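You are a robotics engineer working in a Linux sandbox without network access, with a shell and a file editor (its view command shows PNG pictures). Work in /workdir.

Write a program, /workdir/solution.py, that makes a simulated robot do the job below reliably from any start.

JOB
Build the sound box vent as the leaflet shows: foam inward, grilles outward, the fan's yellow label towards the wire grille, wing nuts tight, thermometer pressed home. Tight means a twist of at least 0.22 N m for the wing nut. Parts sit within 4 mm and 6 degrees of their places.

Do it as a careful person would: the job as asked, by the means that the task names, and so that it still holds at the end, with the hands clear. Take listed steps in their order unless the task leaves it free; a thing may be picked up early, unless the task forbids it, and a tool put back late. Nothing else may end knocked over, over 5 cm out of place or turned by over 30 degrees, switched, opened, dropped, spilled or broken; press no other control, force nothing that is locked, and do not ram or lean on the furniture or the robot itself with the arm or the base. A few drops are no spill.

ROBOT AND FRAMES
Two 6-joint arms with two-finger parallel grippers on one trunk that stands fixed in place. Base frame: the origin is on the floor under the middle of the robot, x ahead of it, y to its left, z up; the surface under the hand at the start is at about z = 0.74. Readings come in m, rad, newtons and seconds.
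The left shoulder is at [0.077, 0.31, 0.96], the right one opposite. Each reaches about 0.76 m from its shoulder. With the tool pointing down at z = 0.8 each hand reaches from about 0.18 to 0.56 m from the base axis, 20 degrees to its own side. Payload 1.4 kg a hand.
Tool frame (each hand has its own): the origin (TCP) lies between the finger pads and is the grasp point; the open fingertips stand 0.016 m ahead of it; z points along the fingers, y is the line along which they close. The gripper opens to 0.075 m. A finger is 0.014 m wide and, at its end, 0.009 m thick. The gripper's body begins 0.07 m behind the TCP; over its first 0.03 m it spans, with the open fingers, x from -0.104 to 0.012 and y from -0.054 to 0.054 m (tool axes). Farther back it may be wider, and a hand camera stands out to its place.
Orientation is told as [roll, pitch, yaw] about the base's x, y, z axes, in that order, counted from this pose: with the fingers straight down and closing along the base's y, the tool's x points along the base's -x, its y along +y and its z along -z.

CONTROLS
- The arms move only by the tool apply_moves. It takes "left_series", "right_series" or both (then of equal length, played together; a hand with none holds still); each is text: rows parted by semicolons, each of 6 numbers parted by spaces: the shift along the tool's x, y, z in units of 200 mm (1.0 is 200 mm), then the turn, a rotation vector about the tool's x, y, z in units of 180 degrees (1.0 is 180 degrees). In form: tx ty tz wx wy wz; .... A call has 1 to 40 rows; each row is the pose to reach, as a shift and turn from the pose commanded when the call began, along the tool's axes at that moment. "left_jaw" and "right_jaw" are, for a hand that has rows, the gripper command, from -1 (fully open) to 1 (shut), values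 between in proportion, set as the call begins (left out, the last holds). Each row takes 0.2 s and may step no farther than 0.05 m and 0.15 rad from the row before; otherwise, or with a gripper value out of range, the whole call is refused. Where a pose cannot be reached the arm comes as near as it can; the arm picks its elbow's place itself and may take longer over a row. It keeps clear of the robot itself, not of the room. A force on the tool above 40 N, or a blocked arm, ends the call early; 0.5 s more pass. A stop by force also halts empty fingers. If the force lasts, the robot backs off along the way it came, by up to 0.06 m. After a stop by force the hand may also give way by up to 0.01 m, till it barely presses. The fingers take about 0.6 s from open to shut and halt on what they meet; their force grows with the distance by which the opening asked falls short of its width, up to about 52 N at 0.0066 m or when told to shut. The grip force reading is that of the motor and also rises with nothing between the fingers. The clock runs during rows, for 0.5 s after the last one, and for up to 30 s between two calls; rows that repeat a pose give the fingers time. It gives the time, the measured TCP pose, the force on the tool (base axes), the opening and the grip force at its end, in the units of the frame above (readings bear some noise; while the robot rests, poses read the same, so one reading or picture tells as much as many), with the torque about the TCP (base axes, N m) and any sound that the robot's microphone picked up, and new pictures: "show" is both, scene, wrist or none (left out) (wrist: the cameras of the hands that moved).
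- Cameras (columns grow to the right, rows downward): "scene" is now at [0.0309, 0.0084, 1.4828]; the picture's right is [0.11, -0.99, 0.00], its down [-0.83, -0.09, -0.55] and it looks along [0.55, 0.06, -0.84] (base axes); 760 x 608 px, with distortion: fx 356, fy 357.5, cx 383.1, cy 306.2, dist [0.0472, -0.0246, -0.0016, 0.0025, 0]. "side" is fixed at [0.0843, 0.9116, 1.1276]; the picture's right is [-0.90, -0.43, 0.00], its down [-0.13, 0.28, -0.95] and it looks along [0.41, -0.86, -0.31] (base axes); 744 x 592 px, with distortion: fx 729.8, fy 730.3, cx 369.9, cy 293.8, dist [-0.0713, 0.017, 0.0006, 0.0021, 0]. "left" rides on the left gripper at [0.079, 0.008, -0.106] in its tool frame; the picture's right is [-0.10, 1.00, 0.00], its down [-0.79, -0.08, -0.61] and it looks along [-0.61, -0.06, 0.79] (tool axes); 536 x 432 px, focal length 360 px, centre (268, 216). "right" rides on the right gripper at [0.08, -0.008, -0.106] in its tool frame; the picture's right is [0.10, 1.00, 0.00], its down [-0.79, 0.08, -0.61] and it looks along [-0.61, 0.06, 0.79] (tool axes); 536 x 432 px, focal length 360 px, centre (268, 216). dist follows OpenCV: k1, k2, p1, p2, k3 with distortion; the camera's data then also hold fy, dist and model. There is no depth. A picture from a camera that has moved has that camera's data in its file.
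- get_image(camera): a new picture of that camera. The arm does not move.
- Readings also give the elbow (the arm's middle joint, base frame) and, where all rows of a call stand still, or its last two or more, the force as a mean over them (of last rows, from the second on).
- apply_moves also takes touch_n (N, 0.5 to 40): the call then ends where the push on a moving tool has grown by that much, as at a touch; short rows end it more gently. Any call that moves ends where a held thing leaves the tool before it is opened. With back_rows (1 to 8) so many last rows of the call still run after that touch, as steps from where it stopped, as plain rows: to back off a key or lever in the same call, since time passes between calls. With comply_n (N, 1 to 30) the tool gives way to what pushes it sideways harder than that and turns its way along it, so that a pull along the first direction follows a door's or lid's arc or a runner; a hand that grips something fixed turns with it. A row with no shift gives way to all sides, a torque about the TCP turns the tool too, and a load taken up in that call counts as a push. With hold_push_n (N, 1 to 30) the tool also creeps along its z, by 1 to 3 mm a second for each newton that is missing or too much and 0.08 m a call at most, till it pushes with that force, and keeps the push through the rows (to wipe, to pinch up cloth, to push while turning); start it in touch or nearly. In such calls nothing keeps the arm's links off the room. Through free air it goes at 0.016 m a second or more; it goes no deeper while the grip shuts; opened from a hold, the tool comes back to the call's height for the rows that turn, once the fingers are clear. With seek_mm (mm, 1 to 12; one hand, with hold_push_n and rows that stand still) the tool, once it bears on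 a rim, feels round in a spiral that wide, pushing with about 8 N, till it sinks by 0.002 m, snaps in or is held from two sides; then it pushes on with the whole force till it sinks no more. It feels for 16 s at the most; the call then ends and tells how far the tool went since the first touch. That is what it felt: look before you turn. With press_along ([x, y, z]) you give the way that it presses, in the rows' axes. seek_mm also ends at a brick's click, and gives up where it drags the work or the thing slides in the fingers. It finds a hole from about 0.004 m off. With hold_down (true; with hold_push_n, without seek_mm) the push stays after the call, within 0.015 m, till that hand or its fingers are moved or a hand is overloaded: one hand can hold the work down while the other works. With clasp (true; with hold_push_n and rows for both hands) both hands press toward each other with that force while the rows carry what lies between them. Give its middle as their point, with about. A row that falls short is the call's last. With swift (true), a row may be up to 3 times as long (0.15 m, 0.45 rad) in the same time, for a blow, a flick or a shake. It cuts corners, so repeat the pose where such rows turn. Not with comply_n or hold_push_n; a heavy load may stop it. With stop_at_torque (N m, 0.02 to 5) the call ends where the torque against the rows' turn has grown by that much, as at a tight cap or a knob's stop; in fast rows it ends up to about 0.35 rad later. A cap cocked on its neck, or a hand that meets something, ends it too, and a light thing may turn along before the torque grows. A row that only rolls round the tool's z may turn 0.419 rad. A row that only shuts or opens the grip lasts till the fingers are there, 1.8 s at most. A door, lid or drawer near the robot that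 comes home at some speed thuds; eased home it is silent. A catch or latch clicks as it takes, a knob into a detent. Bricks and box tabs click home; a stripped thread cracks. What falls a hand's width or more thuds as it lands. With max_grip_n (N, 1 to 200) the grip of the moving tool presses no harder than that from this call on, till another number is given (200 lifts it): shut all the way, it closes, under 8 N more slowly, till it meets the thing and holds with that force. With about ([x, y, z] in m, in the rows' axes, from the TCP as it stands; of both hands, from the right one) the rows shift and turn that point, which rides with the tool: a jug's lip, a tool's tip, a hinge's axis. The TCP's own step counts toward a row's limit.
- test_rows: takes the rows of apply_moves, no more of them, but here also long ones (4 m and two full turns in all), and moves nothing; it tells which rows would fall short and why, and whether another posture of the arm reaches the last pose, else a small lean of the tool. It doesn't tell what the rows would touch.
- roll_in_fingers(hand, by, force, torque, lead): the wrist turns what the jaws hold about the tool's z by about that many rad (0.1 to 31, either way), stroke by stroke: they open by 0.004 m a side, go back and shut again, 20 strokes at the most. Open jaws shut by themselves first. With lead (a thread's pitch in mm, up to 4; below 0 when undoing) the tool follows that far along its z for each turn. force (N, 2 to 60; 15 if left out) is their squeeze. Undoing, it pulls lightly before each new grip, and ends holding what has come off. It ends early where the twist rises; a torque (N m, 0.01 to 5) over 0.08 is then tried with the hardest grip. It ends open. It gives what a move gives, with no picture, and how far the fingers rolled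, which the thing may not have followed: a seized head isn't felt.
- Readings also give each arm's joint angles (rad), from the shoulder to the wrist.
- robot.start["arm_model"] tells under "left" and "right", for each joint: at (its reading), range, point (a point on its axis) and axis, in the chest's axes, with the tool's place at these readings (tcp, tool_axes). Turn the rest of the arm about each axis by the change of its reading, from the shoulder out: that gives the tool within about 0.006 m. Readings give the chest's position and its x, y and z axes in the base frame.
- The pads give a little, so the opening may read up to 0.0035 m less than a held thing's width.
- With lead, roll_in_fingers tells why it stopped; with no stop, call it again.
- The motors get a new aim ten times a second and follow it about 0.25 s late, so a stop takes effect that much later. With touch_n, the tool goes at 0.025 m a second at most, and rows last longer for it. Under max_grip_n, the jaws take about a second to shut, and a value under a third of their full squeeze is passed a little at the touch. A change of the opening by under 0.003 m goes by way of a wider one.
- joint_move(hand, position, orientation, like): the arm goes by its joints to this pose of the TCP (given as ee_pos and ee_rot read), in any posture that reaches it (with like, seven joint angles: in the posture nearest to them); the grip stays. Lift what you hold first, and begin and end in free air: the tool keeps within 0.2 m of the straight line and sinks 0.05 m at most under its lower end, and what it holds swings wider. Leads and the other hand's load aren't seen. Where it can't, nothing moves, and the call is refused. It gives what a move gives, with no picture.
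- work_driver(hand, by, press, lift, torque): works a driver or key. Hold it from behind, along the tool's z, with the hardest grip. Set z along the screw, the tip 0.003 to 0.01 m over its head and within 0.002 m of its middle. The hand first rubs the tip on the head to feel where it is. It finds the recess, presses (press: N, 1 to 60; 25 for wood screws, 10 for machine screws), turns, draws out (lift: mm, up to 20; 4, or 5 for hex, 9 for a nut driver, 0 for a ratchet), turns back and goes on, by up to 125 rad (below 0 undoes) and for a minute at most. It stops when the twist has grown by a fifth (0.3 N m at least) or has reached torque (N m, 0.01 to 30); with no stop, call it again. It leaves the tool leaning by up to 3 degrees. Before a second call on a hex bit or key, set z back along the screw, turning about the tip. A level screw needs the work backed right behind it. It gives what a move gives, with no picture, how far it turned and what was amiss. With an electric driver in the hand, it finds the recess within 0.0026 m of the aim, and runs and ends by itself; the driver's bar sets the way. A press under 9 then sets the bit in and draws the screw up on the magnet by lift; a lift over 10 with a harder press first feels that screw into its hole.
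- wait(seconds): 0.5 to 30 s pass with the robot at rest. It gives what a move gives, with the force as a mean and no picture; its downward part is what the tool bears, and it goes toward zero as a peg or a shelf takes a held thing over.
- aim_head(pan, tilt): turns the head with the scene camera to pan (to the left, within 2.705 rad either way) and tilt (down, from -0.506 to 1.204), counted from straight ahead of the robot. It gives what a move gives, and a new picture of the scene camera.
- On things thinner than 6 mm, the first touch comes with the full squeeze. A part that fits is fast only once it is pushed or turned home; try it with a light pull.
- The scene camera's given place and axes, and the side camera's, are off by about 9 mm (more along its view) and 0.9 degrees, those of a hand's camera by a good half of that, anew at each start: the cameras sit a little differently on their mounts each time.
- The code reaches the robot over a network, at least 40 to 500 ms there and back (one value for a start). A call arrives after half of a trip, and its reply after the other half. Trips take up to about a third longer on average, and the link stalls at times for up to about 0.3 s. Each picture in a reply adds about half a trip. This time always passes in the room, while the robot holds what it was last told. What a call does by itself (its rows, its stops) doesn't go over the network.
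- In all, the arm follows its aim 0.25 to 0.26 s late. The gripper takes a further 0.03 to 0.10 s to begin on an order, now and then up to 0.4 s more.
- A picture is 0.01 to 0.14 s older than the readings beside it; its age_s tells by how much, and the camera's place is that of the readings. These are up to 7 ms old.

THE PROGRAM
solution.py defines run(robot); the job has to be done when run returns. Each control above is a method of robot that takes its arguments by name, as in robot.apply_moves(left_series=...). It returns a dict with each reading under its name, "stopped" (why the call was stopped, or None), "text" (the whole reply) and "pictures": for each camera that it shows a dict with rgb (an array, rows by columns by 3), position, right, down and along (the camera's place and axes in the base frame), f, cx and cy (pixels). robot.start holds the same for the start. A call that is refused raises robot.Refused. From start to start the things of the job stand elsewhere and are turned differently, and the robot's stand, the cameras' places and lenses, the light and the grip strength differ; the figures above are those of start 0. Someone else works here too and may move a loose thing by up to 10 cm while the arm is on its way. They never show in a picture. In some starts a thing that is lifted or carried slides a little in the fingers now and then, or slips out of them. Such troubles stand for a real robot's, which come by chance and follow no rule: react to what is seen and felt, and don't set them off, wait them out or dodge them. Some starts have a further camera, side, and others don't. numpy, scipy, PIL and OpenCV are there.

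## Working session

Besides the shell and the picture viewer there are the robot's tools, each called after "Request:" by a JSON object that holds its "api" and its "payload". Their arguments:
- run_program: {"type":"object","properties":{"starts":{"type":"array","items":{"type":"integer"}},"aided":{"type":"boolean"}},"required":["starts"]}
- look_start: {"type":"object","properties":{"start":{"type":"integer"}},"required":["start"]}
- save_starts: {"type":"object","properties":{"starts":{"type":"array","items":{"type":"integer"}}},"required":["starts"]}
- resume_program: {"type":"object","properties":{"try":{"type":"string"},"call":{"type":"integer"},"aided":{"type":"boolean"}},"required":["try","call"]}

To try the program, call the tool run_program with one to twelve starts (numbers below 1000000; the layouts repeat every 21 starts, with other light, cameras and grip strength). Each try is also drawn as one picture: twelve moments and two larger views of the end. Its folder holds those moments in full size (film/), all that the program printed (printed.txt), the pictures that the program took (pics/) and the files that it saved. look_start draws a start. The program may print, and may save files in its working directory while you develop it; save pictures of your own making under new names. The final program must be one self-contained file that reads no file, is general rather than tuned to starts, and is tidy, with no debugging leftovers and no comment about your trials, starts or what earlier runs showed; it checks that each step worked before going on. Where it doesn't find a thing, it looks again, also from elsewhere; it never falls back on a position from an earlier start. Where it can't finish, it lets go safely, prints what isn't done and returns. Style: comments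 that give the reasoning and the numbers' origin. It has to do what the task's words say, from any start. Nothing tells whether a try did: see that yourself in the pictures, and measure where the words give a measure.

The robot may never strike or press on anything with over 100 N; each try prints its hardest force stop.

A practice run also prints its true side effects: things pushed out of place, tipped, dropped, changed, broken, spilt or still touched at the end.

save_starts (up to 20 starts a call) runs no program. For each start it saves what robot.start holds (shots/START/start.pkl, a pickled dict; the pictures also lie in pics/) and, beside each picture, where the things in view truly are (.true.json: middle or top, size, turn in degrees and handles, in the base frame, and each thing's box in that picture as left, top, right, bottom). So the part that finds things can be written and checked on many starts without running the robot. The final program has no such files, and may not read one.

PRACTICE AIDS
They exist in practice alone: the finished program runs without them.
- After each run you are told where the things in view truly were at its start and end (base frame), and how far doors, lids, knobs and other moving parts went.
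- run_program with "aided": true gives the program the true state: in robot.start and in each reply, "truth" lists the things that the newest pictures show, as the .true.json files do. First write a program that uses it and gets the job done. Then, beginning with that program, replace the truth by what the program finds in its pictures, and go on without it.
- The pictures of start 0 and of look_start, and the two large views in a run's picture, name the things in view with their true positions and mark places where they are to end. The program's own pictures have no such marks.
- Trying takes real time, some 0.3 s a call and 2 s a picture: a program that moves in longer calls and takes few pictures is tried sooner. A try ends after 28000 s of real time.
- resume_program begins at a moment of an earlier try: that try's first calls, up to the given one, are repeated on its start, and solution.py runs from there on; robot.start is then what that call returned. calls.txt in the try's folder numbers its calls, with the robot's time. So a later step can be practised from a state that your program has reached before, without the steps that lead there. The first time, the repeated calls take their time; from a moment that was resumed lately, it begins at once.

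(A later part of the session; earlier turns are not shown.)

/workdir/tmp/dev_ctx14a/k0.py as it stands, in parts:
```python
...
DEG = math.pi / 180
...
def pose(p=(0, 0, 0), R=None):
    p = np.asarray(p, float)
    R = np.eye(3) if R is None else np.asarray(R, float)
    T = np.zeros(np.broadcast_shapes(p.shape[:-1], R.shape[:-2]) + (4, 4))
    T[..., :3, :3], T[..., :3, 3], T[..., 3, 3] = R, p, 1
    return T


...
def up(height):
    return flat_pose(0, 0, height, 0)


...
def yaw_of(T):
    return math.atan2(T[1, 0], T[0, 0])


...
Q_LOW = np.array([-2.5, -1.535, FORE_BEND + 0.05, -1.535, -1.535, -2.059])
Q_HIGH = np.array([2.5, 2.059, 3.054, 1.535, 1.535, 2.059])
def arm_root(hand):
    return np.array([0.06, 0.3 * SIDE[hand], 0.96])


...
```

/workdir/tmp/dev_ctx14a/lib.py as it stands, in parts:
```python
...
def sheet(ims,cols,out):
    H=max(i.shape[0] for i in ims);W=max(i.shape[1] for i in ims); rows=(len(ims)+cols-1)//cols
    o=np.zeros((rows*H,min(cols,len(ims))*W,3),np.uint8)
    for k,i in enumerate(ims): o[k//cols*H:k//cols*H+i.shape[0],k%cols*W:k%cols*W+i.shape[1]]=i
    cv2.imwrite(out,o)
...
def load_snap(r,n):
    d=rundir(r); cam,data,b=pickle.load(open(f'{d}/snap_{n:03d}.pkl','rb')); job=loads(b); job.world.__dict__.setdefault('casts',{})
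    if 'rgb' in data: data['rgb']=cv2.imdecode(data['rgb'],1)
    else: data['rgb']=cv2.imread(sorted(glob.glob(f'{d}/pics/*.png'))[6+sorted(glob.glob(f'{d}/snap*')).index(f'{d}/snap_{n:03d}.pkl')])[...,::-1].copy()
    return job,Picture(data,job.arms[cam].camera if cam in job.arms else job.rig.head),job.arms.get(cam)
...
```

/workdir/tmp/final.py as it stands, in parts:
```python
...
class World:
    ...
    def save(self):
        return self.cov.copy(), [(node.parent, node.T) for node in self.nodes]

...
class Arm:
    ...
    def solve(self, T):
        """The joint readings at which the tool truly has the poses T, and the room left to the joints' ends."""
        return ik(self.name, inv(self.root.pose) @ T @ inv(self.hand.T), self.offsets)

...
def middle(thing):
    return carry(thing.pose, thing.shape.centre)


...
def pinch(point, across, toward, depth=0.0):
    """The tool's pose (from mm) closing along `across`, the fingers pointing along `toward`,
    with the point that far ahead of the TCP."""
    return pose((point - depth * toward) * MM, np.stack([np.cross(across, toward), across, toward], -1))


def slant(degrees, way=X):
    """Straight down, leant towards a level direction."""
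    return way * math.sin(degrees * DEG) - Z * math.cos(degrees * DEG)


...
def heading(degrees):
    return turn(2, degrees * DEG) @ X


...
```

```bash
cd /workdir; cat dev/k1.py | sed -n 1,520p | grep -n "note\|\.last\|DEV\|def slopes" ; sed -n '/def slopes/,/^def /p' dev/k1.py | head -40; grep -n "DEV" dev/k[0-9].py | grep -v "snap(\|tell(" ; cat dev/lib.py; W=150 tmp/sl.sh 035_start271 395 425 | tail -30; ls runs | tail -6
```

```text
300:    def slopes(self, picture, s):
401:        world.last = dict(s, found=found[best], off=np.take_along_axis(places - (A @ z[best])[:, None], np.argmax(strength * np.exp(-0.5 * ((places - (A @ z[best])[:, None]) / 1.5) ** 2), 1)[:, None], 1)[:, 0], z=z[best])  # DEV
518:    world.note = best[4], [round(r[0], 2) for r in results]  # DEV
    def slopes(self, picture, s):
        """How many pixels each outline point moves across its edge for each unknown of the filter."""
        C = picture.camera.pose
        push = np.stack([((picture.project(s["X"] + 1e-5 * e) - s["pixel"]) * s["across"]).sum(1) for e in np.eye(3)], 1) * 1e5
        J = np.zeros((len(push), len(self.cov)))
        rides = {}
        for number in np.unique(s["owner"]):
            for node in self.nodes[number].line:
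                rides[node] = rides.get(node, 0) + 1.0 * (s["owner"] == number)
        for node in picture.camera.line:
            rides[node] = rides.get(node, 0) - np.ones(len(push))
        for node, sign in rides.items():
            T = node.pose
            J[:, node.slots] = sign[:, None] * np.hstack([push @ T[:3, :3], np.cross(s["X"] - T[:3, 3], push) @ T[:3, :3]])
        return J

    def shift(self, change):
        for node in self.nodes:
            if change[node.slots].any():
                node.T = node.T @ nudge(change[node.slots])


# Rough brightness of each material's upper faces; upright faces are about two thirds as bright.
SHADE = np.array([110, 180, 90, 50, 90, 0, 170, 55, 230, 0, 0, 0])


def edge_peaks(picture, s, reach, most=6):
dev/k1.py:401:        world.last = dict(s, found=found[best], off=np.take_along_axis(places - (A @ z[best])[:, None], np.argmax(strength * np.exp(-0.5 * ((places - (A @ z[best])[:, None]) / 1.5) ** 2), 1)[:, None], 1)[:, 0], z=z[best])  # DEV
dev/k1.py:518:    world.note = best[4], [round(r[0], 2) for r in results]  # DEV
dev/k4.py:262:        self.world.dips = dips  # DEV
dev/k6.py:75:        T = arm.pose  # DEV
dev/k6.py:96:        before = thing.pose  # DEV
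dev/k7.py:346:                say("FAILED", traceback.format_exc()[-700:])  # DEV
# loads the pieces into one namespace, plus drawing helpers
import os,pickle,json,glob,sys
for _k in sorted(glob.glob('/workdir/dev/k[0-9].py')): exec(compile(open(_k).read(),_k,'exec'))
np.set_printoptions(suppress=True,linewidth=170,precision=3)
def cam_pose(p): 
    R=np.stack([p['right'],p['down'],p['along']],1); u,_,v=np.linalg.svd(R); return pose(p['position'],u@v)
def read_pose(o,h): return pose(o[h+'_ee_pos'],Rotation.from_euler('xyz',o[h+'_ee_rot']).as_matrix()@DOWN)
def draw(world,pic,things,sc=2,rot=None,col=(0,255,255),im=None):
    if im is None: im=cv2.resize(np.clip(pic.rgb,0,255).astype(np.uint8)[...,::-1],None,fx=sc,fy=sc,interpolation=cv2.INTER_CUBIC)
    s=world.outline(pic,things,3)
    for p in s['pixel']:
        x,y=((p+.5)*sc-.5).round().astype(int); im[y,x]=col
        if sc>=2: im[y,min(x+1,im.shape[1]-1)]=col
    return im
def sheet(ims,cols,out):
    H=max(i.shape[0] for i in ims);W=max(i.shape[1] for i in ims); rows=(len(ims)+cols-1)//cols
    o=np.zeros((rows*H,min(cols,len(ims))*W,3),np.uint8)
    for k,i in enumerate(ims): o[k//cols*H:k//cols*H+i.shape[0],k%cols*W:k%cols*W+i.shape[1]]=i
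    cv2.imwrite(out,o)
def flip(im): return im[::-1,::-1].copy()
def bundle(views,builders,par,free,rounds=3,prior=3.,first_tries=100,verbose=True):
    """views: list of (world,pic,things); builders: {node name: f(par)->list of solids}"""
    free=list(free); par=dict(par); p0=np.array([par[k] for k in free],float)
    covs=[v[0].cov.copy() for v in views]; T0=[[n.T.copy() for n in v[0].nodes] for v in views]
    for it in range(rounds):
        shapes={k:Shape(*f(par)) for k,f in builders.items()}
        dC={}
        for k,f in builders.items():
            base=np.vstack([c for _,c in f(par)]); dC[k]=np.stack([(np.vstack([c for _,c in f({**par,p:par[p]+.01})])-base)*100*MM for p in free],-1)
        H=np.eye(len(free))/prior**2; g=-(np.array([par[k] for k in free])-p0)/prior**2; qs=[];rs=[]
        for (w,pic,things),cov,Ts in zip(views,covs,T0):
            for n in w.nodes:
                if n.name in shapes: n.shape=shapes[n.name]
            w.cov=cov.copy() if it==0 else cov*1.0
            q=fit(w,pic,things,tries=first_tries if it==0 else 1,spacing=5); qs.append(q)
            if q<=0: continue
            s=dict(w.last); s['pixel']=pic.project(s['X'])
            push=np.stack([((pic.project(s["X"]+1e-5*e)-s["pixel"])*s["across"]).sum(1) for e in np.eye(3)],1)*1e5
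            Jp=np.zeros((len(push),len(free)))
            for num in np.unique(s['owner']):
                n=w.nodes[num]
                if n.name not in shapes: continue
                m=s['owner']==num; X=carry(inv(n.pose),s['X'][m]); e=n.shape.edges; d=e[:,1]-e[:,0]
                t=np.clip(((X[:,None]-e[:,0])*d).sum(2)/(d*d).sum(1),0,1); k=np.linalg.norm(X[:,None]-e[:,0]-t[...,None]*d,axis=2).argmin(1); t=t[np.arange(len(X)),k]
                i=[np.linalg.norm(e[k,j][:,None]-n.shape.corners,axis=2).argmin(1) for j in(0,1)]
                dX=(1-t)[:,None,None]*dC[n.name][i[0]]+t[:,None,None]*dC[n.name][i[1]]
                Jp[m]=np.einsum('ij,ijk->ik',push[m]@n.pose[:3,:3],dX)
            val,vec=np.linalg.eigh(cov); Lc=vec[:,val>1e-14]*np.sqrt(val[val>1e-14])
            A=w.slopes(pic,s)@Lc; wt=np.exp(-.5*(s['off']/1.5)**2)*(s['found']>.05)*s['length']/20/.25
            r=s['off']; Haa=(A.T*wt)@A+np.eye(A.shape[1]); Hap=(A.T*wt)@Jp; K=np.linalg.solve(Haa,Hap)
            H+=(Jp.T*wt)@Jp-Hap.T@K; g+=(Jp.T*wt)@r-K.T@((A.T*wt)@r); rs.append(np.sqrt(wt@r**2/wt.sum()))
        d=np.linalg.solve(H,g)
        for k,v in zip(free,d): par[k]+=v
        if verbose: print('round',it,'q %.3f'%np.mean(qs),'rms %.3f'%np.mean(rs),'step %.2f'%np.abs(d).max())
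    sd=np.sqrt(np.diag(np.linalg.inv(H)))
    if verbose: print(', '.join('%s %.2f(%.2f)'%(k,par[k],e) for k,e in zip(free,sd)))
    return par
class Fake:
    def __init__(s,log): s.start=log[0][2]
def say(*a): print(*[round(float(x),2) if isinstance(x,(float,np.floating)) else np.round(x,2) if isinstance(x,tuple) else x for x in a])
_say=say
exec(open('/workdir/dev/xlog.py').read()); 
def say(*a): print(*map(_f,a))
def snap(*a): pass
def rundir(r): return glob.glob('/workdir/runs/%s*'%r)[0]
def load_snap(r,n):
    d=rundir(r); cam,data,b=pickle.load(open(f'{d}/snap_{n:03d}.pkl','rb')); job=loads(b); job.world.__dict__.setdefault('casts',{})
    if 'rgb' in data: data['rgb']=cv2.imdecode(data['rgb'],1)
    else: data['rgb']=cv2.imread(sorted(glob.glob(f'{d}/pics/*.png'))[6+sorted(glob.glob(f'{d}/snap*')).index(f'{d}/snap_{n:03d}.pkl')])[...,::-1].copy()
    return job,Picture(data,job.arms[cam].camera if cam in job.arms else job.rig.head),job.arms.get(cam)
def load_state(r,n):
    job=loads(pickle.load(open(f'{rundir(r)}/state_{n:03d}.pkl','rb'))[1]); job.world.__dict__.setdefault('casts',{}); return job
def refresh(job):
    for n in job.world.nodes:
        if n.shape is not None and n.name not in SHAPES and n.shape.material.max()>=10 and not hasattr(n.shape,'ok'):
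            n.shape.ok=1
            if n.name in('link','hand','camera','finger') and n.shape.material.max()==10: n.shape.material=np.where(n.shape.material==10,OTHER,n.shape.material)
    return job
033_start234
033_start239
034_start246
034_start248
035_start252
035_start271
```

```bash
cd /workdir; export OMP_NUM_THREADS=1 OPENBLAS_NUM_THREADS=1; ls runs/035_start271/film runs/034_start246/film; python - <<'EOF'
from PIL import Image
import glob
ims=[]
for r in ('034_start246','035_start271'):
    f=sorted(glob.glob(f'/workdir/runs/{r}/film/*'))
    print(f[-3:])
    ims.append(Image.open(f[-1]).convert('RGB'))
w=sum(i.width for i in ims); h=max(i.height for i in ims)
o=Image.new('RGB',(w,h)); x=0
for i in ims: o.paste(i,(x,0)); x+=i.width
o.save('/workdir/tmp/a.png'); print(o.size)
EOF
```

```text
runs/034_start246/film:
00_0s.png
01_56s.png
02_95s.png
03_121s.png
04_173s.png
05_262s.png
06_366s.png
07_527s.png
08_714s.png
09_782s.png
10_932s.png
11_1026s.png

runs/035_start271/film:
00_0s.png
01_71s.png
02_120s.png
03_157s.png
04_239s.png
05_340s.png
06_484s.png
07_678s.png
08_919s.png
09_1002s.png
10_1111s.png
11_1225s.png
['/workdir/runs/034_start246/film/09_782s.png', '/workdir/runs/034_start246/film/10_932s.png', '/workdir/runs/034_start246/film/11_1026s.png']
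['/workdir/runs/035_start271/film/09_1002s.png', '/workdir/runs/035_start271/film/10_1111s.png', '/workdir/runs/035_start271/film/11_1225s.png']
(1280, 400)
```

View /workdir/tmp/a.png

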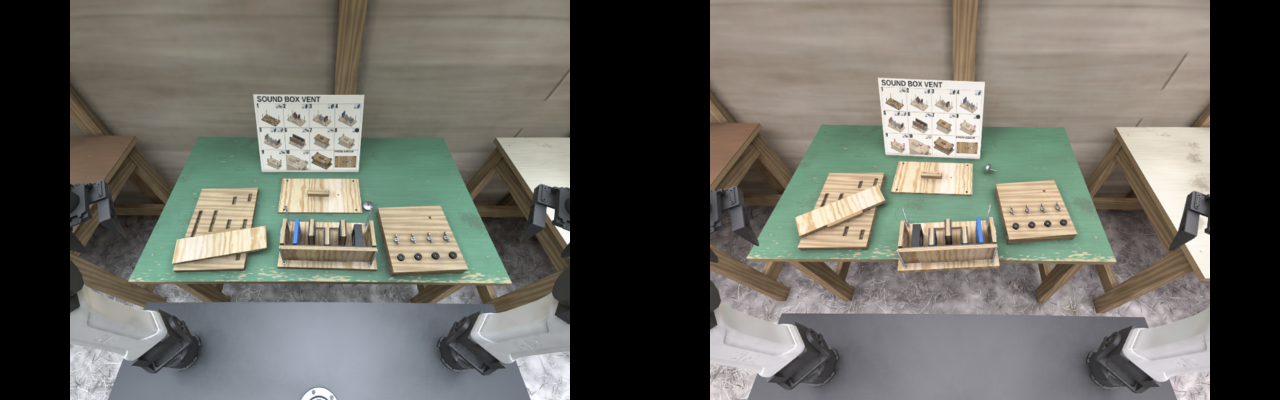

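```bash
cd /workdir; export OMP_NUM_THREADS=1 OPENBLAS_NUM_THREADS=1; grep -n "find wall\|TROUBLE\|FAILED\|== step\|plan wall" runs/035_start271/out.txt | tail -32 | cut -c1-200; echo; grep -n "find wall\|TROUBLE\|plan wall" runs/034_start246/out.txt | tail -22| cut -c1-200; ls runs/034_start246/snap* | tail -12 | xargs -n1 basename | tr '\n' ' '; ls runs/035_start271/snap* | tail -12 | xargs -n1 basename | tr '\n' ' '; cat dev/see.py
```

```text
368:   find wall False -0.04019 (0.26 -1945.63 19898.56) (0.12 -0.42 -0.13 0.26 -1.01 -1.40) 1517 [587.0 300.0 787.3] [-0.0 0.0 1.0] -74.96
369:   find wall False 0.47 (0.26 1685.38 2929.82) (0.77 0.60 0.15 0.21 -0.02 -0.11 -0.13 -0.89) 17145 [823.0 63.3 787.7] [0.0 0.0 1.0] -88.97
372:   find wall False 0.49 (0.27 13967.60 23815.50) (0.58 0.99 0.21 0.28 -0.28 -0.69) 22009 [830.7 69.1 786.3] [0.0 -0.0 1.0] -91.69
375:   find wall False 0.34 (0.22 11512.84 19829.07) (0.40 0.09 0.45 0.84 -0.66 -0.77) 22513 [834.3 64.1 784.6] [0.0 -0.1 1.0] -85.10
378:   find wall False 1.44 (0.65 4075.74 18161.30) (1.22 0.03 1.44 -1.31 1.22 -2.29) 37972 [520.2 418.1 768.7] [-0.9 -0.5 0.0] 120.42
381:   find wall False 1.89 (0.82 4597.35 28109.29) (2.33 2.39 1.36 0.52 2.31 -1.68) 40157 [521.4 420.8 762.5] [-0.9 -0.5 0.0] 120.76
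382:  TROUBLE the wall lies flat, and is too wide for the fingers so 415
389:   find wall False 2.17 (0.91 4314.03 34193.10) (2.67 2.65 0.43 0.70 2.65 -1.69) 1157 [521.4 419.4 766.7] [-0.9 -0.5 0.0] 120.39
390:  TROUBLE the wall lies flat, and is too wide for the fingers so 419
393:   find wall False 2.11 (0.89 4370.28 31710.53) (2.58 2.58 0.46 0.08 2.61 -1.69) 1301 [521.3 419.1 766.7] [-0.9 -0.5 0.0] 120.42
394:  TROUBLE the wall lies flat, and is too wide for the fingers so 421
401:   find wall False 1.69 (0.76 5292.57 30637.46) (2.16 2.16 -0.26 -0.29 2.19 -1.58) 1445 [511.1 415.7 766.8] [0.9 0.5 0.0] -59.52
402:  TROUBLE the wall lies flat, and is too wide for the fingers so 425
405:   find wall False 1.57 (0.70 12001.51 35107.36) (1.96 1.94 0.01 -0.17 2.07 -1.00) 1949 [521.0 420.1 767.6] [-0.9 -0.5 -0.0] 120.50
406:  TROUBLE the wall lies flat, and is too wide for the fingers so 427
413:   find wall False 1.56 (0.71 6316.13 33284.78) (1.96 2.06 0.09 -0.11 2.06 -1.56) 1661 [523.0 421.5 766.7] [-0.9 -0.5 0.0] 119.27
414:  TROUBLE the wall lies flat, and is too wide for the fingers so 431
415:FAILED Traceback (most recent call last):
446:  TROUBLE the wall lies flat, and is too wide for the fingers so 440
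449:   find wall False 1.84 (0.80 5385.21 30380.37) (2.34 2.27 -0.42 -0.25 2.34 -1.62) 1445 [510.8 415.8 765.9] [0.9 0.5 0.0] -59.63
450:  TROUBLE the wall lies flat, and is too wide for the fingers so 444
457:   find wall False 1.63 (0.73 6178.84 33812.82) (1.95 2.02 -0.70 0.21 2.13 -1.66) 1733 [514.6 417.0 766.8] [0.9 0.5 0.0] -61.60
458:  TROUBLE the wall lies flat, and is too wide for the fingers so 448
461:   find wall False 2.05 (0.88 3456.75 32362.95) (2.30 2.55 0.28 0.25 2.28 -1.62) 1445 [511.6 413.2 766.3] [0.9 0.5 -0.0] -59.41
462:  TROUBLE the wall lies flat, and is too wide for the fingers so 450
469:   find wall False 1.78 (0.78 5976.27 30057.26) (2.28 2.23 -0.25 -0.24 2.24 -1.58) 1589 [510.9 415.7 766.3] [0.9 0.5 -0.0] -59.65
470:  TROUBLE the wall lies flat, and is too wide for the fingers so 454
473:   find wall False 1.88 (0.81 6222.69 32536.03) (2.38 2.36 -0.30 -0.94 2.36 -1.71) 1589 [510.8 415.8 766.3] [0.9 0.5 -0.0] -59.52
474:  TROUBLE the wall lies flat, and is too wide for the fingers so 456
481:   find wall False 1.93 (0.83 3594.62 29628.97) (2.43 2.43 0.64 -0.31 2.42 -1.74) 869 [511.9 413.6 766.3] [0.9 0.5 0.0] -59.58
482:  TROUBLE the wall lies flat, and is too wide for the fingers so 460
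483:FAILED Traceback (most recent call last):

293:   find wall False -0.51 (0.33 4676.36 15416.74) (0.07 0.43 0.42 -0.47 0.49 -1.61) 5544 [385.3 258.7 762.7] [1.0 0.2 -0.2] -75.94
296:   find wall False -0.55 (0.21 -9406.57 20029.08) (-0.30 -0.31 -0.26 -0.25 -0.85 -1.71) 5376 [655.3 203.4 803.0] [-0.1 0.1 1.0] -162.64
299:   find wall False -0.87 (0.0834 -9367.46 32758.19) (-0.57 -1.05 -1.56 -0.68 -0.87 -1.60) 3532 [462.6 404.8 809.0] [0.0 0.1 1.0] 3.77
302:   find wall False -1.13 (0.15 2253.43 14030.65) (-0.54 -0.54 0.09 0.17 -1.00 -0.56) 3194 [381.3 189.8 789.9] [0.3 0.1 1.0] -74.80
305:   find wall False -0.47 (0.0999 -996.94 14400.11) (-0.39 -0.51 -0.17 -0.41 -1.42 -1.15) 10416 [750.6 88.2 784.7] [0.4 -0.0 0.9] -84.09
308:   find wall False -0.61 (0.19 -8867.26 21162.89) (-1.22 -1.31 -0.61 -1.33 -1.03 -2.29) 4536 [329.3 498.0 773.3] [0.9 0.2 0.4] -78.23
311:   find wall False 0.23 (0.27 3452.62 18234.26) (-0.45 0.09 0.04 -0.68 0.23 -0.48) 840 [664.7 497.5 843.0] [0.3 0.5 -0.8] 164.60
314:   find wall False -1.21 (0.17 -1594.80 4914.97) (0.09 -0.72 0.29 -0.71 -1.17 -0.11) 4203 [438.5 -18.0 782.4] [0.0 -0.1 1.0] 77.73
317:   find wall False -2.17 (0.14 -9675.23 12833.07) (-1.68 -1.36 -1.24 -2.54 -1.17 -2.47) 2186 [272.7 13.5 779.3] [-0.7 -0.4 -0.6] 124.57
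320:   find wall False 0.20 (0.28 1380.76 10360.84) (0.20 -0.05 -0.20 0.01 -0.65 -1.13) 6216 [746.7 7.1 787.2] [0.5 0.0 0.9] -90.98
323:   find wall False 0.24 (0.36 -4375.09 27221.16) (-0.93 0.24 -0.71 -0.47 -0.31 -2.14) 3024 [452.5 -318.4 810.5] [0.9 0.1 0.5] -86.25
326:   find wall False -0.57 (0.43 -4125.63 20763.58) (0.09 0.18 0.43 -0.26 -0.48 -2.04) 3192 [393.4 -287.8 815.6] [0.7 0.0 0.7] -90.11
329:   find wall False -1.11 (0.23 -31520.20 31151.18) (-0.81 -2.50 -1.48 -2.51 -1.81 -1.84) 1008 [528.2 -257.0 809.8] [0.1 -0.2 1.0] 131.89
332:   find wall False -0.43 (0.54 -813.28 4130.56) (0.07 -0.56 -0.84 -0.81 -0.98 -2.05) 1512 [385.1 -398.5 764.3] [0.0 1.0 0.2] -0.53
335:   find wall False -1.10 (0.08035 -4423.38 6454.88) (-0.80 -1.07 -1.74 -1.61 -1.82 -0.85) 1176 [291.2 -515.7 800.1] [0.1 0.1 1.0] -81.41
338:   find wall False 0.66 (0.36 4670.72 18221.70) (0.66 0.39 0.05 0.01 0.31 0.06) 840 [646.1 -523.7 806.3] [-0.1 0.6 0.8] -171.52
341:   find wall False -1.83 (0.01979 -10618.68 8178.54) (-1.33 -1.85 -2.53 -1.95 -1.48 -1.41) 841 [655.7 -533.1 805.6] [-0.8 0.2 0.6] 67.79
342:  TROUBLE the wall cannot be found 336
349:   find wall False 0.41 (0.56 12540.25 20699.79) (0.61 0.12 1.27 1.41 1.41 -1.27) 3530 [377.3 229.2 747.8] [1.0 0.1 0.0] -81.77
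352:   find wall False 0.04122 (0.51 8222.51 38847.86) (0.88 1.04 0.10 0.37 0.34 -1.65) 3097 [386.3 252.6 748.1] [-1.0 -0.2 0.0] 100.61
353:   find wall False -0.02203 (0.14 1071.36 2550.31) (-0.12 0.28 -0.09 0.17 0.08 -0.46 -0.15 -0.99) 20241 [753.8 12.8 788.2] [0.0 -0.0 1.0] -89.02
356:   find wall False 1.08 (0.58 5705.85 26372.32) (0.58 -0.48 0.29 -0.18 0.40 -1.57) 6218 [401.2 254.1 742.8] [-1.0 -0.2 0.0] 102.30
snap_320.pkl snap_322.pkl snap_324.pkl snap_326.pkl snap_328.pkl snap_330.pkl snap_332.pkl snap_334.pkl snap_336.pkl snap_340.pkl snap_342.pkl snap_346.pkl snap_421.pkl snap_425.pkl snap_427.pkl snap_431.pkl snap_435.pkl snap_440.pkl snap_444.pkl snap_448.pkl snap_450.pkl snap_454.pkl snap_456.pkl snap_460.pkl # see.py run scale cols n[:x0,y0,x1,y1] ...  overlays of snapshots
exec(open('/workdir/dev/lib.py').read())
ims=[];sc=float(sys.argv[2])
for a in sys.argv[4:]:
    p=a.split(':'); r=sys.argv[1]
    if '/' in p[0]: r,p[0]=p[0].split('/')
    job,pic,arm=load_snap(r,int(p[0])); im=draw(job.world,pic,job.room.at_rest()+(arm.fingers if arm else []),sc)
    if arm: im=flip(im)
    if len(p)>1: x0,y0,x1,y1=[int(int(v)*sc) for v in p[1].split(',')]; im=im[y0:y1,x0:x1].copy()
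    cv2.putText(im,p[0],(4,16),0,.6,(0,0,255),2); ims.append(im)
sheet(ims,int(sys.argv[3]),'/workdir/tmp/a.png')
```

```bash
cd /workdir; export OMP_NUM_THREADS=1 OPENBLAS_NUM_THREADS=1; cat > tmp/reach.py <<'EOF'
exec(open('/workdir/dev/lib.py').read())
job,pic,arm=load_snap('035_start271',419); arm=job.arms['left']
print('root',arm_root('left'), Q_LOW/DEG,Q_HIGH/DEG)
for k in ('rack','floor','lid'): print(k,middle(job.room.things[k][0]),yaw_of(job.room.things[k][0].pose)/DEG)
print([ (middle(w),w.pose[:3,:3].round(2)) for w in job.room.things['wall']])
# least slope that is reachable, by distance and heading offset
for flip in (1,-1):
  print('flip',flip,'  offsets',list(range(-100,101,20)))
  for r in np.arange(.2,.71,.05):
    row=[]
    for a in range(-100,101,20):
        th=np.arange(15,70,2.5); h=heading(a)
        T=np.array([pinch(np.zeros(3),flip*slant(180-t,h),slant(90-t,h)) for t in th]); T[:,:3,3]=arm_root('left')*[1,1,0]+[r,0,.785]
        room=np.minimum(arm.solve(T)[1],arm.solve(up(.05)@T)[1]); ok=room>.03
        row.append('%3d'%th[ok.argmax()] if ok.any() else '  .')
    print('%.2f'%r,' '.join(row))
EOF
python tmp/reach.py; sed -n 40,140p dev/k0.py
```

```text
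root [0.06 0.3  0.96] [-143.24  -87.95   16.63  -87.95  -87.95 -117.97] [143.24 117.97 174.98  87.95  87.95 117.97]
rack [0.54 0.42 0.75] 0.5864674722495472
floor [0.39 0.03 0.81] 92.73344985336362
lid [0.69 0.1  0.75] -92.26800618033933
[(array([0.33, 0.03, 0.79]), array([[ 0.05,  1.  ,  0.  ],
       [-1.  ,  0.05,  0.  ],
       [ 0.  , -0.  ,  1.  ]])), (array([0.52, 0.42, 0.77]), array([[-0.51, -0.01, -0.86],
       [ 0.86, -0.  , -0.51],
       [ 0.  , -1.  ,  0.01]]))]
flip 1   offsets [-100, -80, -60, -40, -20, 0, 20, 40, 60, 80, 100]
0.20  15  15   .   .  67  62  52  15  15  15  17
0.25  17  15   .   .  55  52  32  15  15  15  22
0.30   .   .   .   .  37  35  27  15  15  15  27
0.35   .   .   .   .  30  30  22  15  15  15  35
0.40   .   .   .  15  25  25  17  15  15  15  47
0.45   .   .   .  15  20  20  15  15  15  22   .
0.50   .   .   .  15  15  15  15  15  15   .   .
0.55   .   .   .  15  15  15  15  15  15   .   .
0.60   .   .   .  15  15  15  15  15   .   .   .
0.65   .   .   .  15  15  15  15  15   .   .   .
0.70   .   .   .  15  15  15  15   .   .   .   .
flip -1   offsets [-100, -80, -60, -40, -20, 0, 20, 40, 60, 80, 100]
0.20  20  15  15  15  47  62  67   .   .  15  15
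0.25  25  15  15  15  27  50  55   .   .   .  15
0.30  30  15  15  15  25  35  37   .   .   .   .
0.35  37  15  15  15  22  30  30   .   .   .   .
0.40  50  17  15  15  17  25  25  17   .   .   .
0.45   .  27  15  15  15  17  20  15   .   .   .
0.50   .   .  15  15  15  15  15  15   .   .   .
0.55   .   .  15  15  15  15  15  15   .   .   .
0.60   .   .   .  15  15  15  15  15   .   .   .
0.65   .   .   .   .  15  15  15  15   .   .   .
0.70   .   .   .   .  15  15  15  15   .   .   .
    R = np.eye(3) if R is None else np.asarray(R, float)
    T = np.zeros(np.broadcast_shapes(p.shape[:-1], R.shape[:-2]) + (4, 4))
    T[..., :3, :3], T[..., :3, 3], T[..., 3, 3] = R, p, 1
    return T


def flat_pose(x, y, z, yaw):
    return pose(np.stack(np.broadcast_arrays(x, y, z), -1), turn(2, yaw))


def up(height):
    return flat_pose(0, 0, height, 0)


def inv(T):
    Rt = np.swapaxes(T[..., :3, :3], -1, -2)
    return pose(-(Rt @ T[..., :3, 3:])[..., 0], Rt)


def carry(T, P):
    """Points P (n, 3) moved by the pose or poses T."""
    return np.asarray(P, float) @ np.swapaxes(T[..., :3, :3], -1, -2) + (T[..., None, :3, 3] if np.ndim(P) > 1 else T[..., :3, 3])


def nudge(d):
    """The pose for a shift d[:3] and a rotation vector d[3:]."""
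    d = np.asarray(d, float)
    return pose(d[..., :3], Rotation.from_rotvec(d[..., 3:]).as_matrix())


def gap(A, B):
    """Shift and rotation vector that lead from A to B, in A's axes."""
    D = inv(A) @ B
    return np.concatenate([D[..., :3, 3], rotvec(D[..., :3, :3])], -1)


def yaw_of(T):
    return math.atan2(T[1, 0], T[0, 0])


def wrap(a, period=2 * math.pi):
    return (a + period / 2) % period - period / 2


def tool_pose(p, pitch=0.0, yaw=0.0, roll=0.0):
    return pose(p, turn(2, yaw) @ turn(1, pitch) @ turn(0, roll) @ DOWN)


# Links and joint ranges as robot.start["arm_model"] gives them. The joint vector used here is
# (azimuth, shoulder, elbow, wrist pitch, wrist roll, tool spin), with the same signs for both arms.
UPPER, FORE, FORE_BEND = 0.264, math.hypot(0.245, 0.06), math.atan2(0.06, 0.245)
WRIST, TCP_OFFSET = 0.074, np.array([0.044, 0.0, 0.1663])
JOINT_AXES = [2, 1, 1, 1, 0, 2]
Q_LOW = np.array([-2.5, -1.535, FORE_BEND + 0.05, -1.535, -1.535, -2.059])
Q_HIGH = np.array([2.5, 2.059, 3.054, 1.535, 1.535, 2.059])


def arm_root(hand):
    return np.array([0.06, 0.3 * SIDE[hand], 0.96])


def arm_links(hand, q):
    """Each link's pose on the one before it, and the tool's on the last, for joint vectors q."""
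    q = np.asarray(q, float)
    return [pose(arm_root(hand), turn(2, q[..., 0])),
            pose([0.02, 0, 0], turn(1, q[..., 1])),
            pose([0, 0, UPPER], turn(1, q[..., 2] - math.pi / 2 - FORE_BEND)),
            pose([FORE, 0, 0], turn(1, q[..., 3] - math.pi / 2 + FORE_BEND)),
            pose([0, 0, -WRIST], turn(0, q[..., 4])),
            pose([0, 0, 0], turn(2, q[..., 5])),
            pose(DOWN @ TCP_OFFSET, DOWN)]


def chain(hand, q):
    return list(itertools.accumulate(arm_links(hand, q), np.matmul))


def fk(hand, q):
    return chain(hand, q)[-1]


def ik(hand, T, offsets=0.0):
    """Joint vectors (elbow up, less the offsets) for tool poses T, and the least room to a joint's end (rad)."""
    R = T[..., :3, :3]
    w = T[..., :3, 3] - R @ TCP_OFFSET - arm_root(hand)
    az = np.arctan2(w[..., 1], w[..., 0])
    M = turn(2, -az) @ R @ DOWN
    tilt = np.arctan2(M[..., 0, 2], M[..., 2, 2])
    roll = -np.arcsin(np.clip(M[..., 1, 2], -1, 1))
    spin = np.arctan2(M[..., 1, 0], M[..., 1, 1])
    r = np.hypot(w[..., 0], w[..., 1]) - 0.02 + WRIST * np.sin(tilt)
    h = w[..., 2] + WRIST * np.cos(tilt)
    c = (r * r + h * h - UPPER ** 2 - FORE ** 2) / (2 * UPPER * FORE)
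    fold = np.arccos(np.clip(c, -1, 1))
    q2 = np.arctan2(r, h) - np.arctan2(FORE * np.sin(fold), UPPER + FORE * np.cos(fold))
    q3 = fold + FORE_BEND
    q = np.stack([az, q2, q3, tilt - q2 - q3 + math.pi, roll, spin], -1) - offsets
    room = np.minimum(q - Q_LOW, Q_HIGH - q)
    # Near full stretch the elbow's angle says little, so the length to spare counts, at a lever of 0.25 m.
    room[..., 2] = np.minimum((UPPER + FORE - 0.001 - np.hypot(r, h)) / 0.25, Q_HIGH[2] - q3)
    return q, room.min(-1)
```

```bash
cd /workdir; sed -n '/^def likeness/,$p' dev/k1.py; sed -n '/^class Node/,/^class Picture/p' dev/k1.py
```

```text
def likeness(picture, shape, poses, maps, thin=1):
    """For each pose: how much better the picture is explained with the shape there (summed over its
    pixels), how many pixels of it should show, and the share of them that suit their material."""
    points, normals, material, area = (v[::thin] for v in shape.spots)
    points, normals = points.astype(np.float32), normals.astype(np.float32)
    result = []
    for first in range(0, len(poses), 2000):
        T = (inv(picture.camera.pose) @ poses[first:first + 2000]).astype(np.float32)
        X = carry(T, points)
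        facing = -(carry(inv(T), np.zeros(3)) @ -normals.T + (points * normals).sum(1))
        which, spot = np.nonzero((facing > 0) & (X[..., 2] > 0.03))
        X, facing = X[which, spot], facing[which, spot]
        pixel = picture.pixels(X)
        x, y = np.clip(np.rint(pixel), 0, picture.size - 1).astype(int).T
        size = thin * area[spot] * facing * picture.f[0] ** 2 / X[:, 2] ** 3
        size *= picture.inside(pixel, 0) & (X[:, 2] < maps[0, y, x] + 0.006)
        suit = picture.suits[y, x, material[spot]]
        gain = np.where(np.isin(material[spot], (OTHER, HOLE)), 0, np.log(0.1 + suit) - maps[1, y, x])
        result.append([np.bincount(which, v * size, len(T)) for v in (gain, 1, suit)])
    gain, size, suited = np.hstack(result)
    return gain, size, suited / np.maximum(size, 1)


def edginess(picture, shape, poses, maps, reach):
    """For each pose: how well the picture shows edges within reach (pixels) of the shape's own."""
    points, ways, one, two = shape.seams
    T = inv(picture.camera.pose) @ poses
    a, b = (carry(inv(T), np.zeros(3)) @ normals.T > (points * normals).sum(1) for normals in (one, two))
    which, spot = np.nonzero((a != b) | (a & ((one * two).sum(1) < 0.6)))
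    X = carry(T, points)[which, spot]
    pixel = picture.pixels(X)
    along = picture.pixels(X + 1e-3 * (T[which, :3, :3] @ ways[spot, :, None])[..., 0]) - pixel
    x, y = np.clip(np.rint(pixel), 0, picture.size - 1).astype(int).T
    length = np.linalg.norm(along, axis=1) * picture.inside(pixel, 0) * (X[:, 2] < maps[0, y, x] + 0.006)
    found = picture.edges(reach)[np.rint(np.arctan2(along[:, 0], -along[:, 1]) * 6 / math.pi).astype(int) % 6, y, x]
    return np.bincount(which, found * length, len(T)) / (np.bincount(which, length, len(T)) + 1)


def distinct(shape, poses, rank, count):
    """The numbers of the best poses that differ from each other."""
    marks, rank, chosen = carry(poses, shape.centre + 0.6 * shape.radius * np.eye(3)), rank.copy(), []
    while len(chosen) < count and np.isfinite(rank.max()):
        chosen.append(k := rank.argmax())
        # A pose's neighbours lose some rank, so that other places get their turn too.
        rank -= 0.1 * abs(rank[k]) * (np.linalg.norm((marks - marks[k]).mean(1), axis=1) < shape.radius)
        rank[np.linalg.norm(marks - marks[k], axis=2).max(1) < 0.25 * shape.radius + 0.003] = -np.inf
    return chosen


def hunt(world, picture, thing, poses, sigma, keep=3, prior=lambda T: np.zeros(len(T)), twins=()):
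    """Find a thing among many guessed poses: rank them by colour, then by edges too; improve the best by
    trial; match the best of those exactly, and last the poses that look nearly the same (twins: groups of
    turns in its own axes). The belief is updated with the best match, whose merit is returned."""
    shape, maps = thing.shape, backdrop(world, picture, thing, poses)
    gain, size, _ = likeness(picture, shape, poses, maps, 4)
    fullest = max(size[gain.argmax()], 30)
    blur = sigma[0] * picture.f[0] / np.linalg.norm(poses[gain.argmax(), :3, 3] - picture.camera.pose[:3, 3])
    poses = poses[np.argsort(-gain - prior(poses) * fullest)[:5000]]

    def worth(T, scale):
        gain, size, _ = likeness(picture, shape, T, maps, 2)
        return gain + 4 * size * edginess(picture, shape, T, maps, int(np.clip(scale * blur, 1, 9)) | 1)

    poses = poses[distinct(shape, poses, worth(poses, 1) + prior(poses) * fullest, 8 * keep)]
    for scale in (1, 0.7, 0.4, 0.25):
        steps = world.random.normal(size=(len(poses), 30, 6)) * sigma * np.linspace(0, scale, 30)[:, None]
        middles = pose(carry(poses, shape.centre))[:, None]
        near = middles @ nudge(steps.reshape(-1, 6)).reshape(-1, 30, 4, 4) @ inv(middles) @ poses[:, None]
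        rank = worth(near.reshape(-1, 4, 4), scale).reshape(-1, 30)
        poses = near[range(len(poses)), rank.argmax(1)]
    start, results = world.save(), []

    def match(T):
        thing.put(None, T, 0.7 * sigma, level=True)
        share = fit(world, picture, [thing], tries=12)
        colour, seen, _ = likeness(picture, shape, thing.pose[None], maps)
        merit = (colour[0] + 4 * (share - 0.25) * seen[0]) / (seen[0] + 0.3 * fullest)
        results.append((merit + prior(thing.pose[None])[0], merit, thing.pose, world.save(), (share, colour[0], seen[0])))
        world.restore(start)

    for k in distinct(shape, poses, rank.max(1) + prior(poses) * fullest, keep):
        match(poses[k])
    for turns in twins:
        for T in max(results, key=lambda result: result[0])[2] @ turns:
            match(T)
    best = max(results, key=lambda result: result[0])
    world.restore(best[3])
    thing.share = best[4][0]
    world.note = best[4], [round(r[0], 2) for r in results]  # DEV
    return best[1]
class Node:
    """A pose: the parent's, times a known part (read), times an estimated part (T)."""

    def __init__(self, world, name, parent=None, T=None, sigma=None, shape=None):
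        self.world, self.name, self.shape, self.read = world, name, shape, np.eye(4)
        self.slots = np.arange(6) + len(world.cov)
        world.cov = np.pad(world.cov, (0, 6))
        world.nodes.append(self)
        self.put(parent, np.eye(4) if T is None else T, np.zeros(6) if sigma is None else sigma)

    def put(self, parent, T, sigma, level=False):
        self.parent, self.T = parent, np.array(T)
        self.world.cov[self.slots, :] = self.world.cov[:, self.slots] = 0
        self.loosen(sigma, level)

    def loosen(self, sigma, level=False):
        """Add doubt, along the node's own axes or (level) along the base's."""
        R = np.kron(np.eye(2), self.pose[:3, :3].T if level else np.eye(3)) * sigma
        self.world.cov[np.ix_(self.slots, self.slots)] += R @ R.T

    def fade(self, keep, sigma):
        """Forget part of an error that comes and goes, such as play in the gears."""
        self.T = nudge(keep * gap(np.eye(4), self.T))
        self.world.cov[self.slots, :] *= keep
        self.world.cov[:, self.slots] *= keep
        self.loosen(sigma * math.sqrt(1 - keep ** 2))

    def hang(self, parent, sigma):
        """Make the node ride with another parent, where it stands now."""
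        self.put(parent, inv(parent.pose) @ self.pose if parent else self.pose, sigma)

    @property
    def pose(self):
        return (self.parent.pose if self.parent else np.eye(4)) @ self.read @ self.T

    @property
    def line(self):
        return [self] + (self.parent.line if self.parent else [])


# The logarithms of red and of blue over green on the table, as a mean over many cameras.
TABLE_RATIOS = np.array([-0.27, -0.2])


def soft(x):
    return 0.5 + 0.5 * np.tanh(x / 2)


class Picture:
```

```bash
cd /workdir; export OMP_NUM_THREADS=1 OPENBLAS_NUM_THREADS=1; python - <<'EOF'
exec(open('/workdir/dev/lib.py').read())
ims=[]
for r,n in (('035_start271',415),('035_start271',419),('035_start271',425),('035_start271',450),('034_start246',283),('034_start246',340)):
    job,pic,arm=load_snap(r,n); ims.append(flip(np.clip(pic.rgb,0,255).astype(np.uint8)[...,::-1]))
sheet(ims,3,'/workdir/tmp/a.png')
EOF
```

```text
(no output)
```

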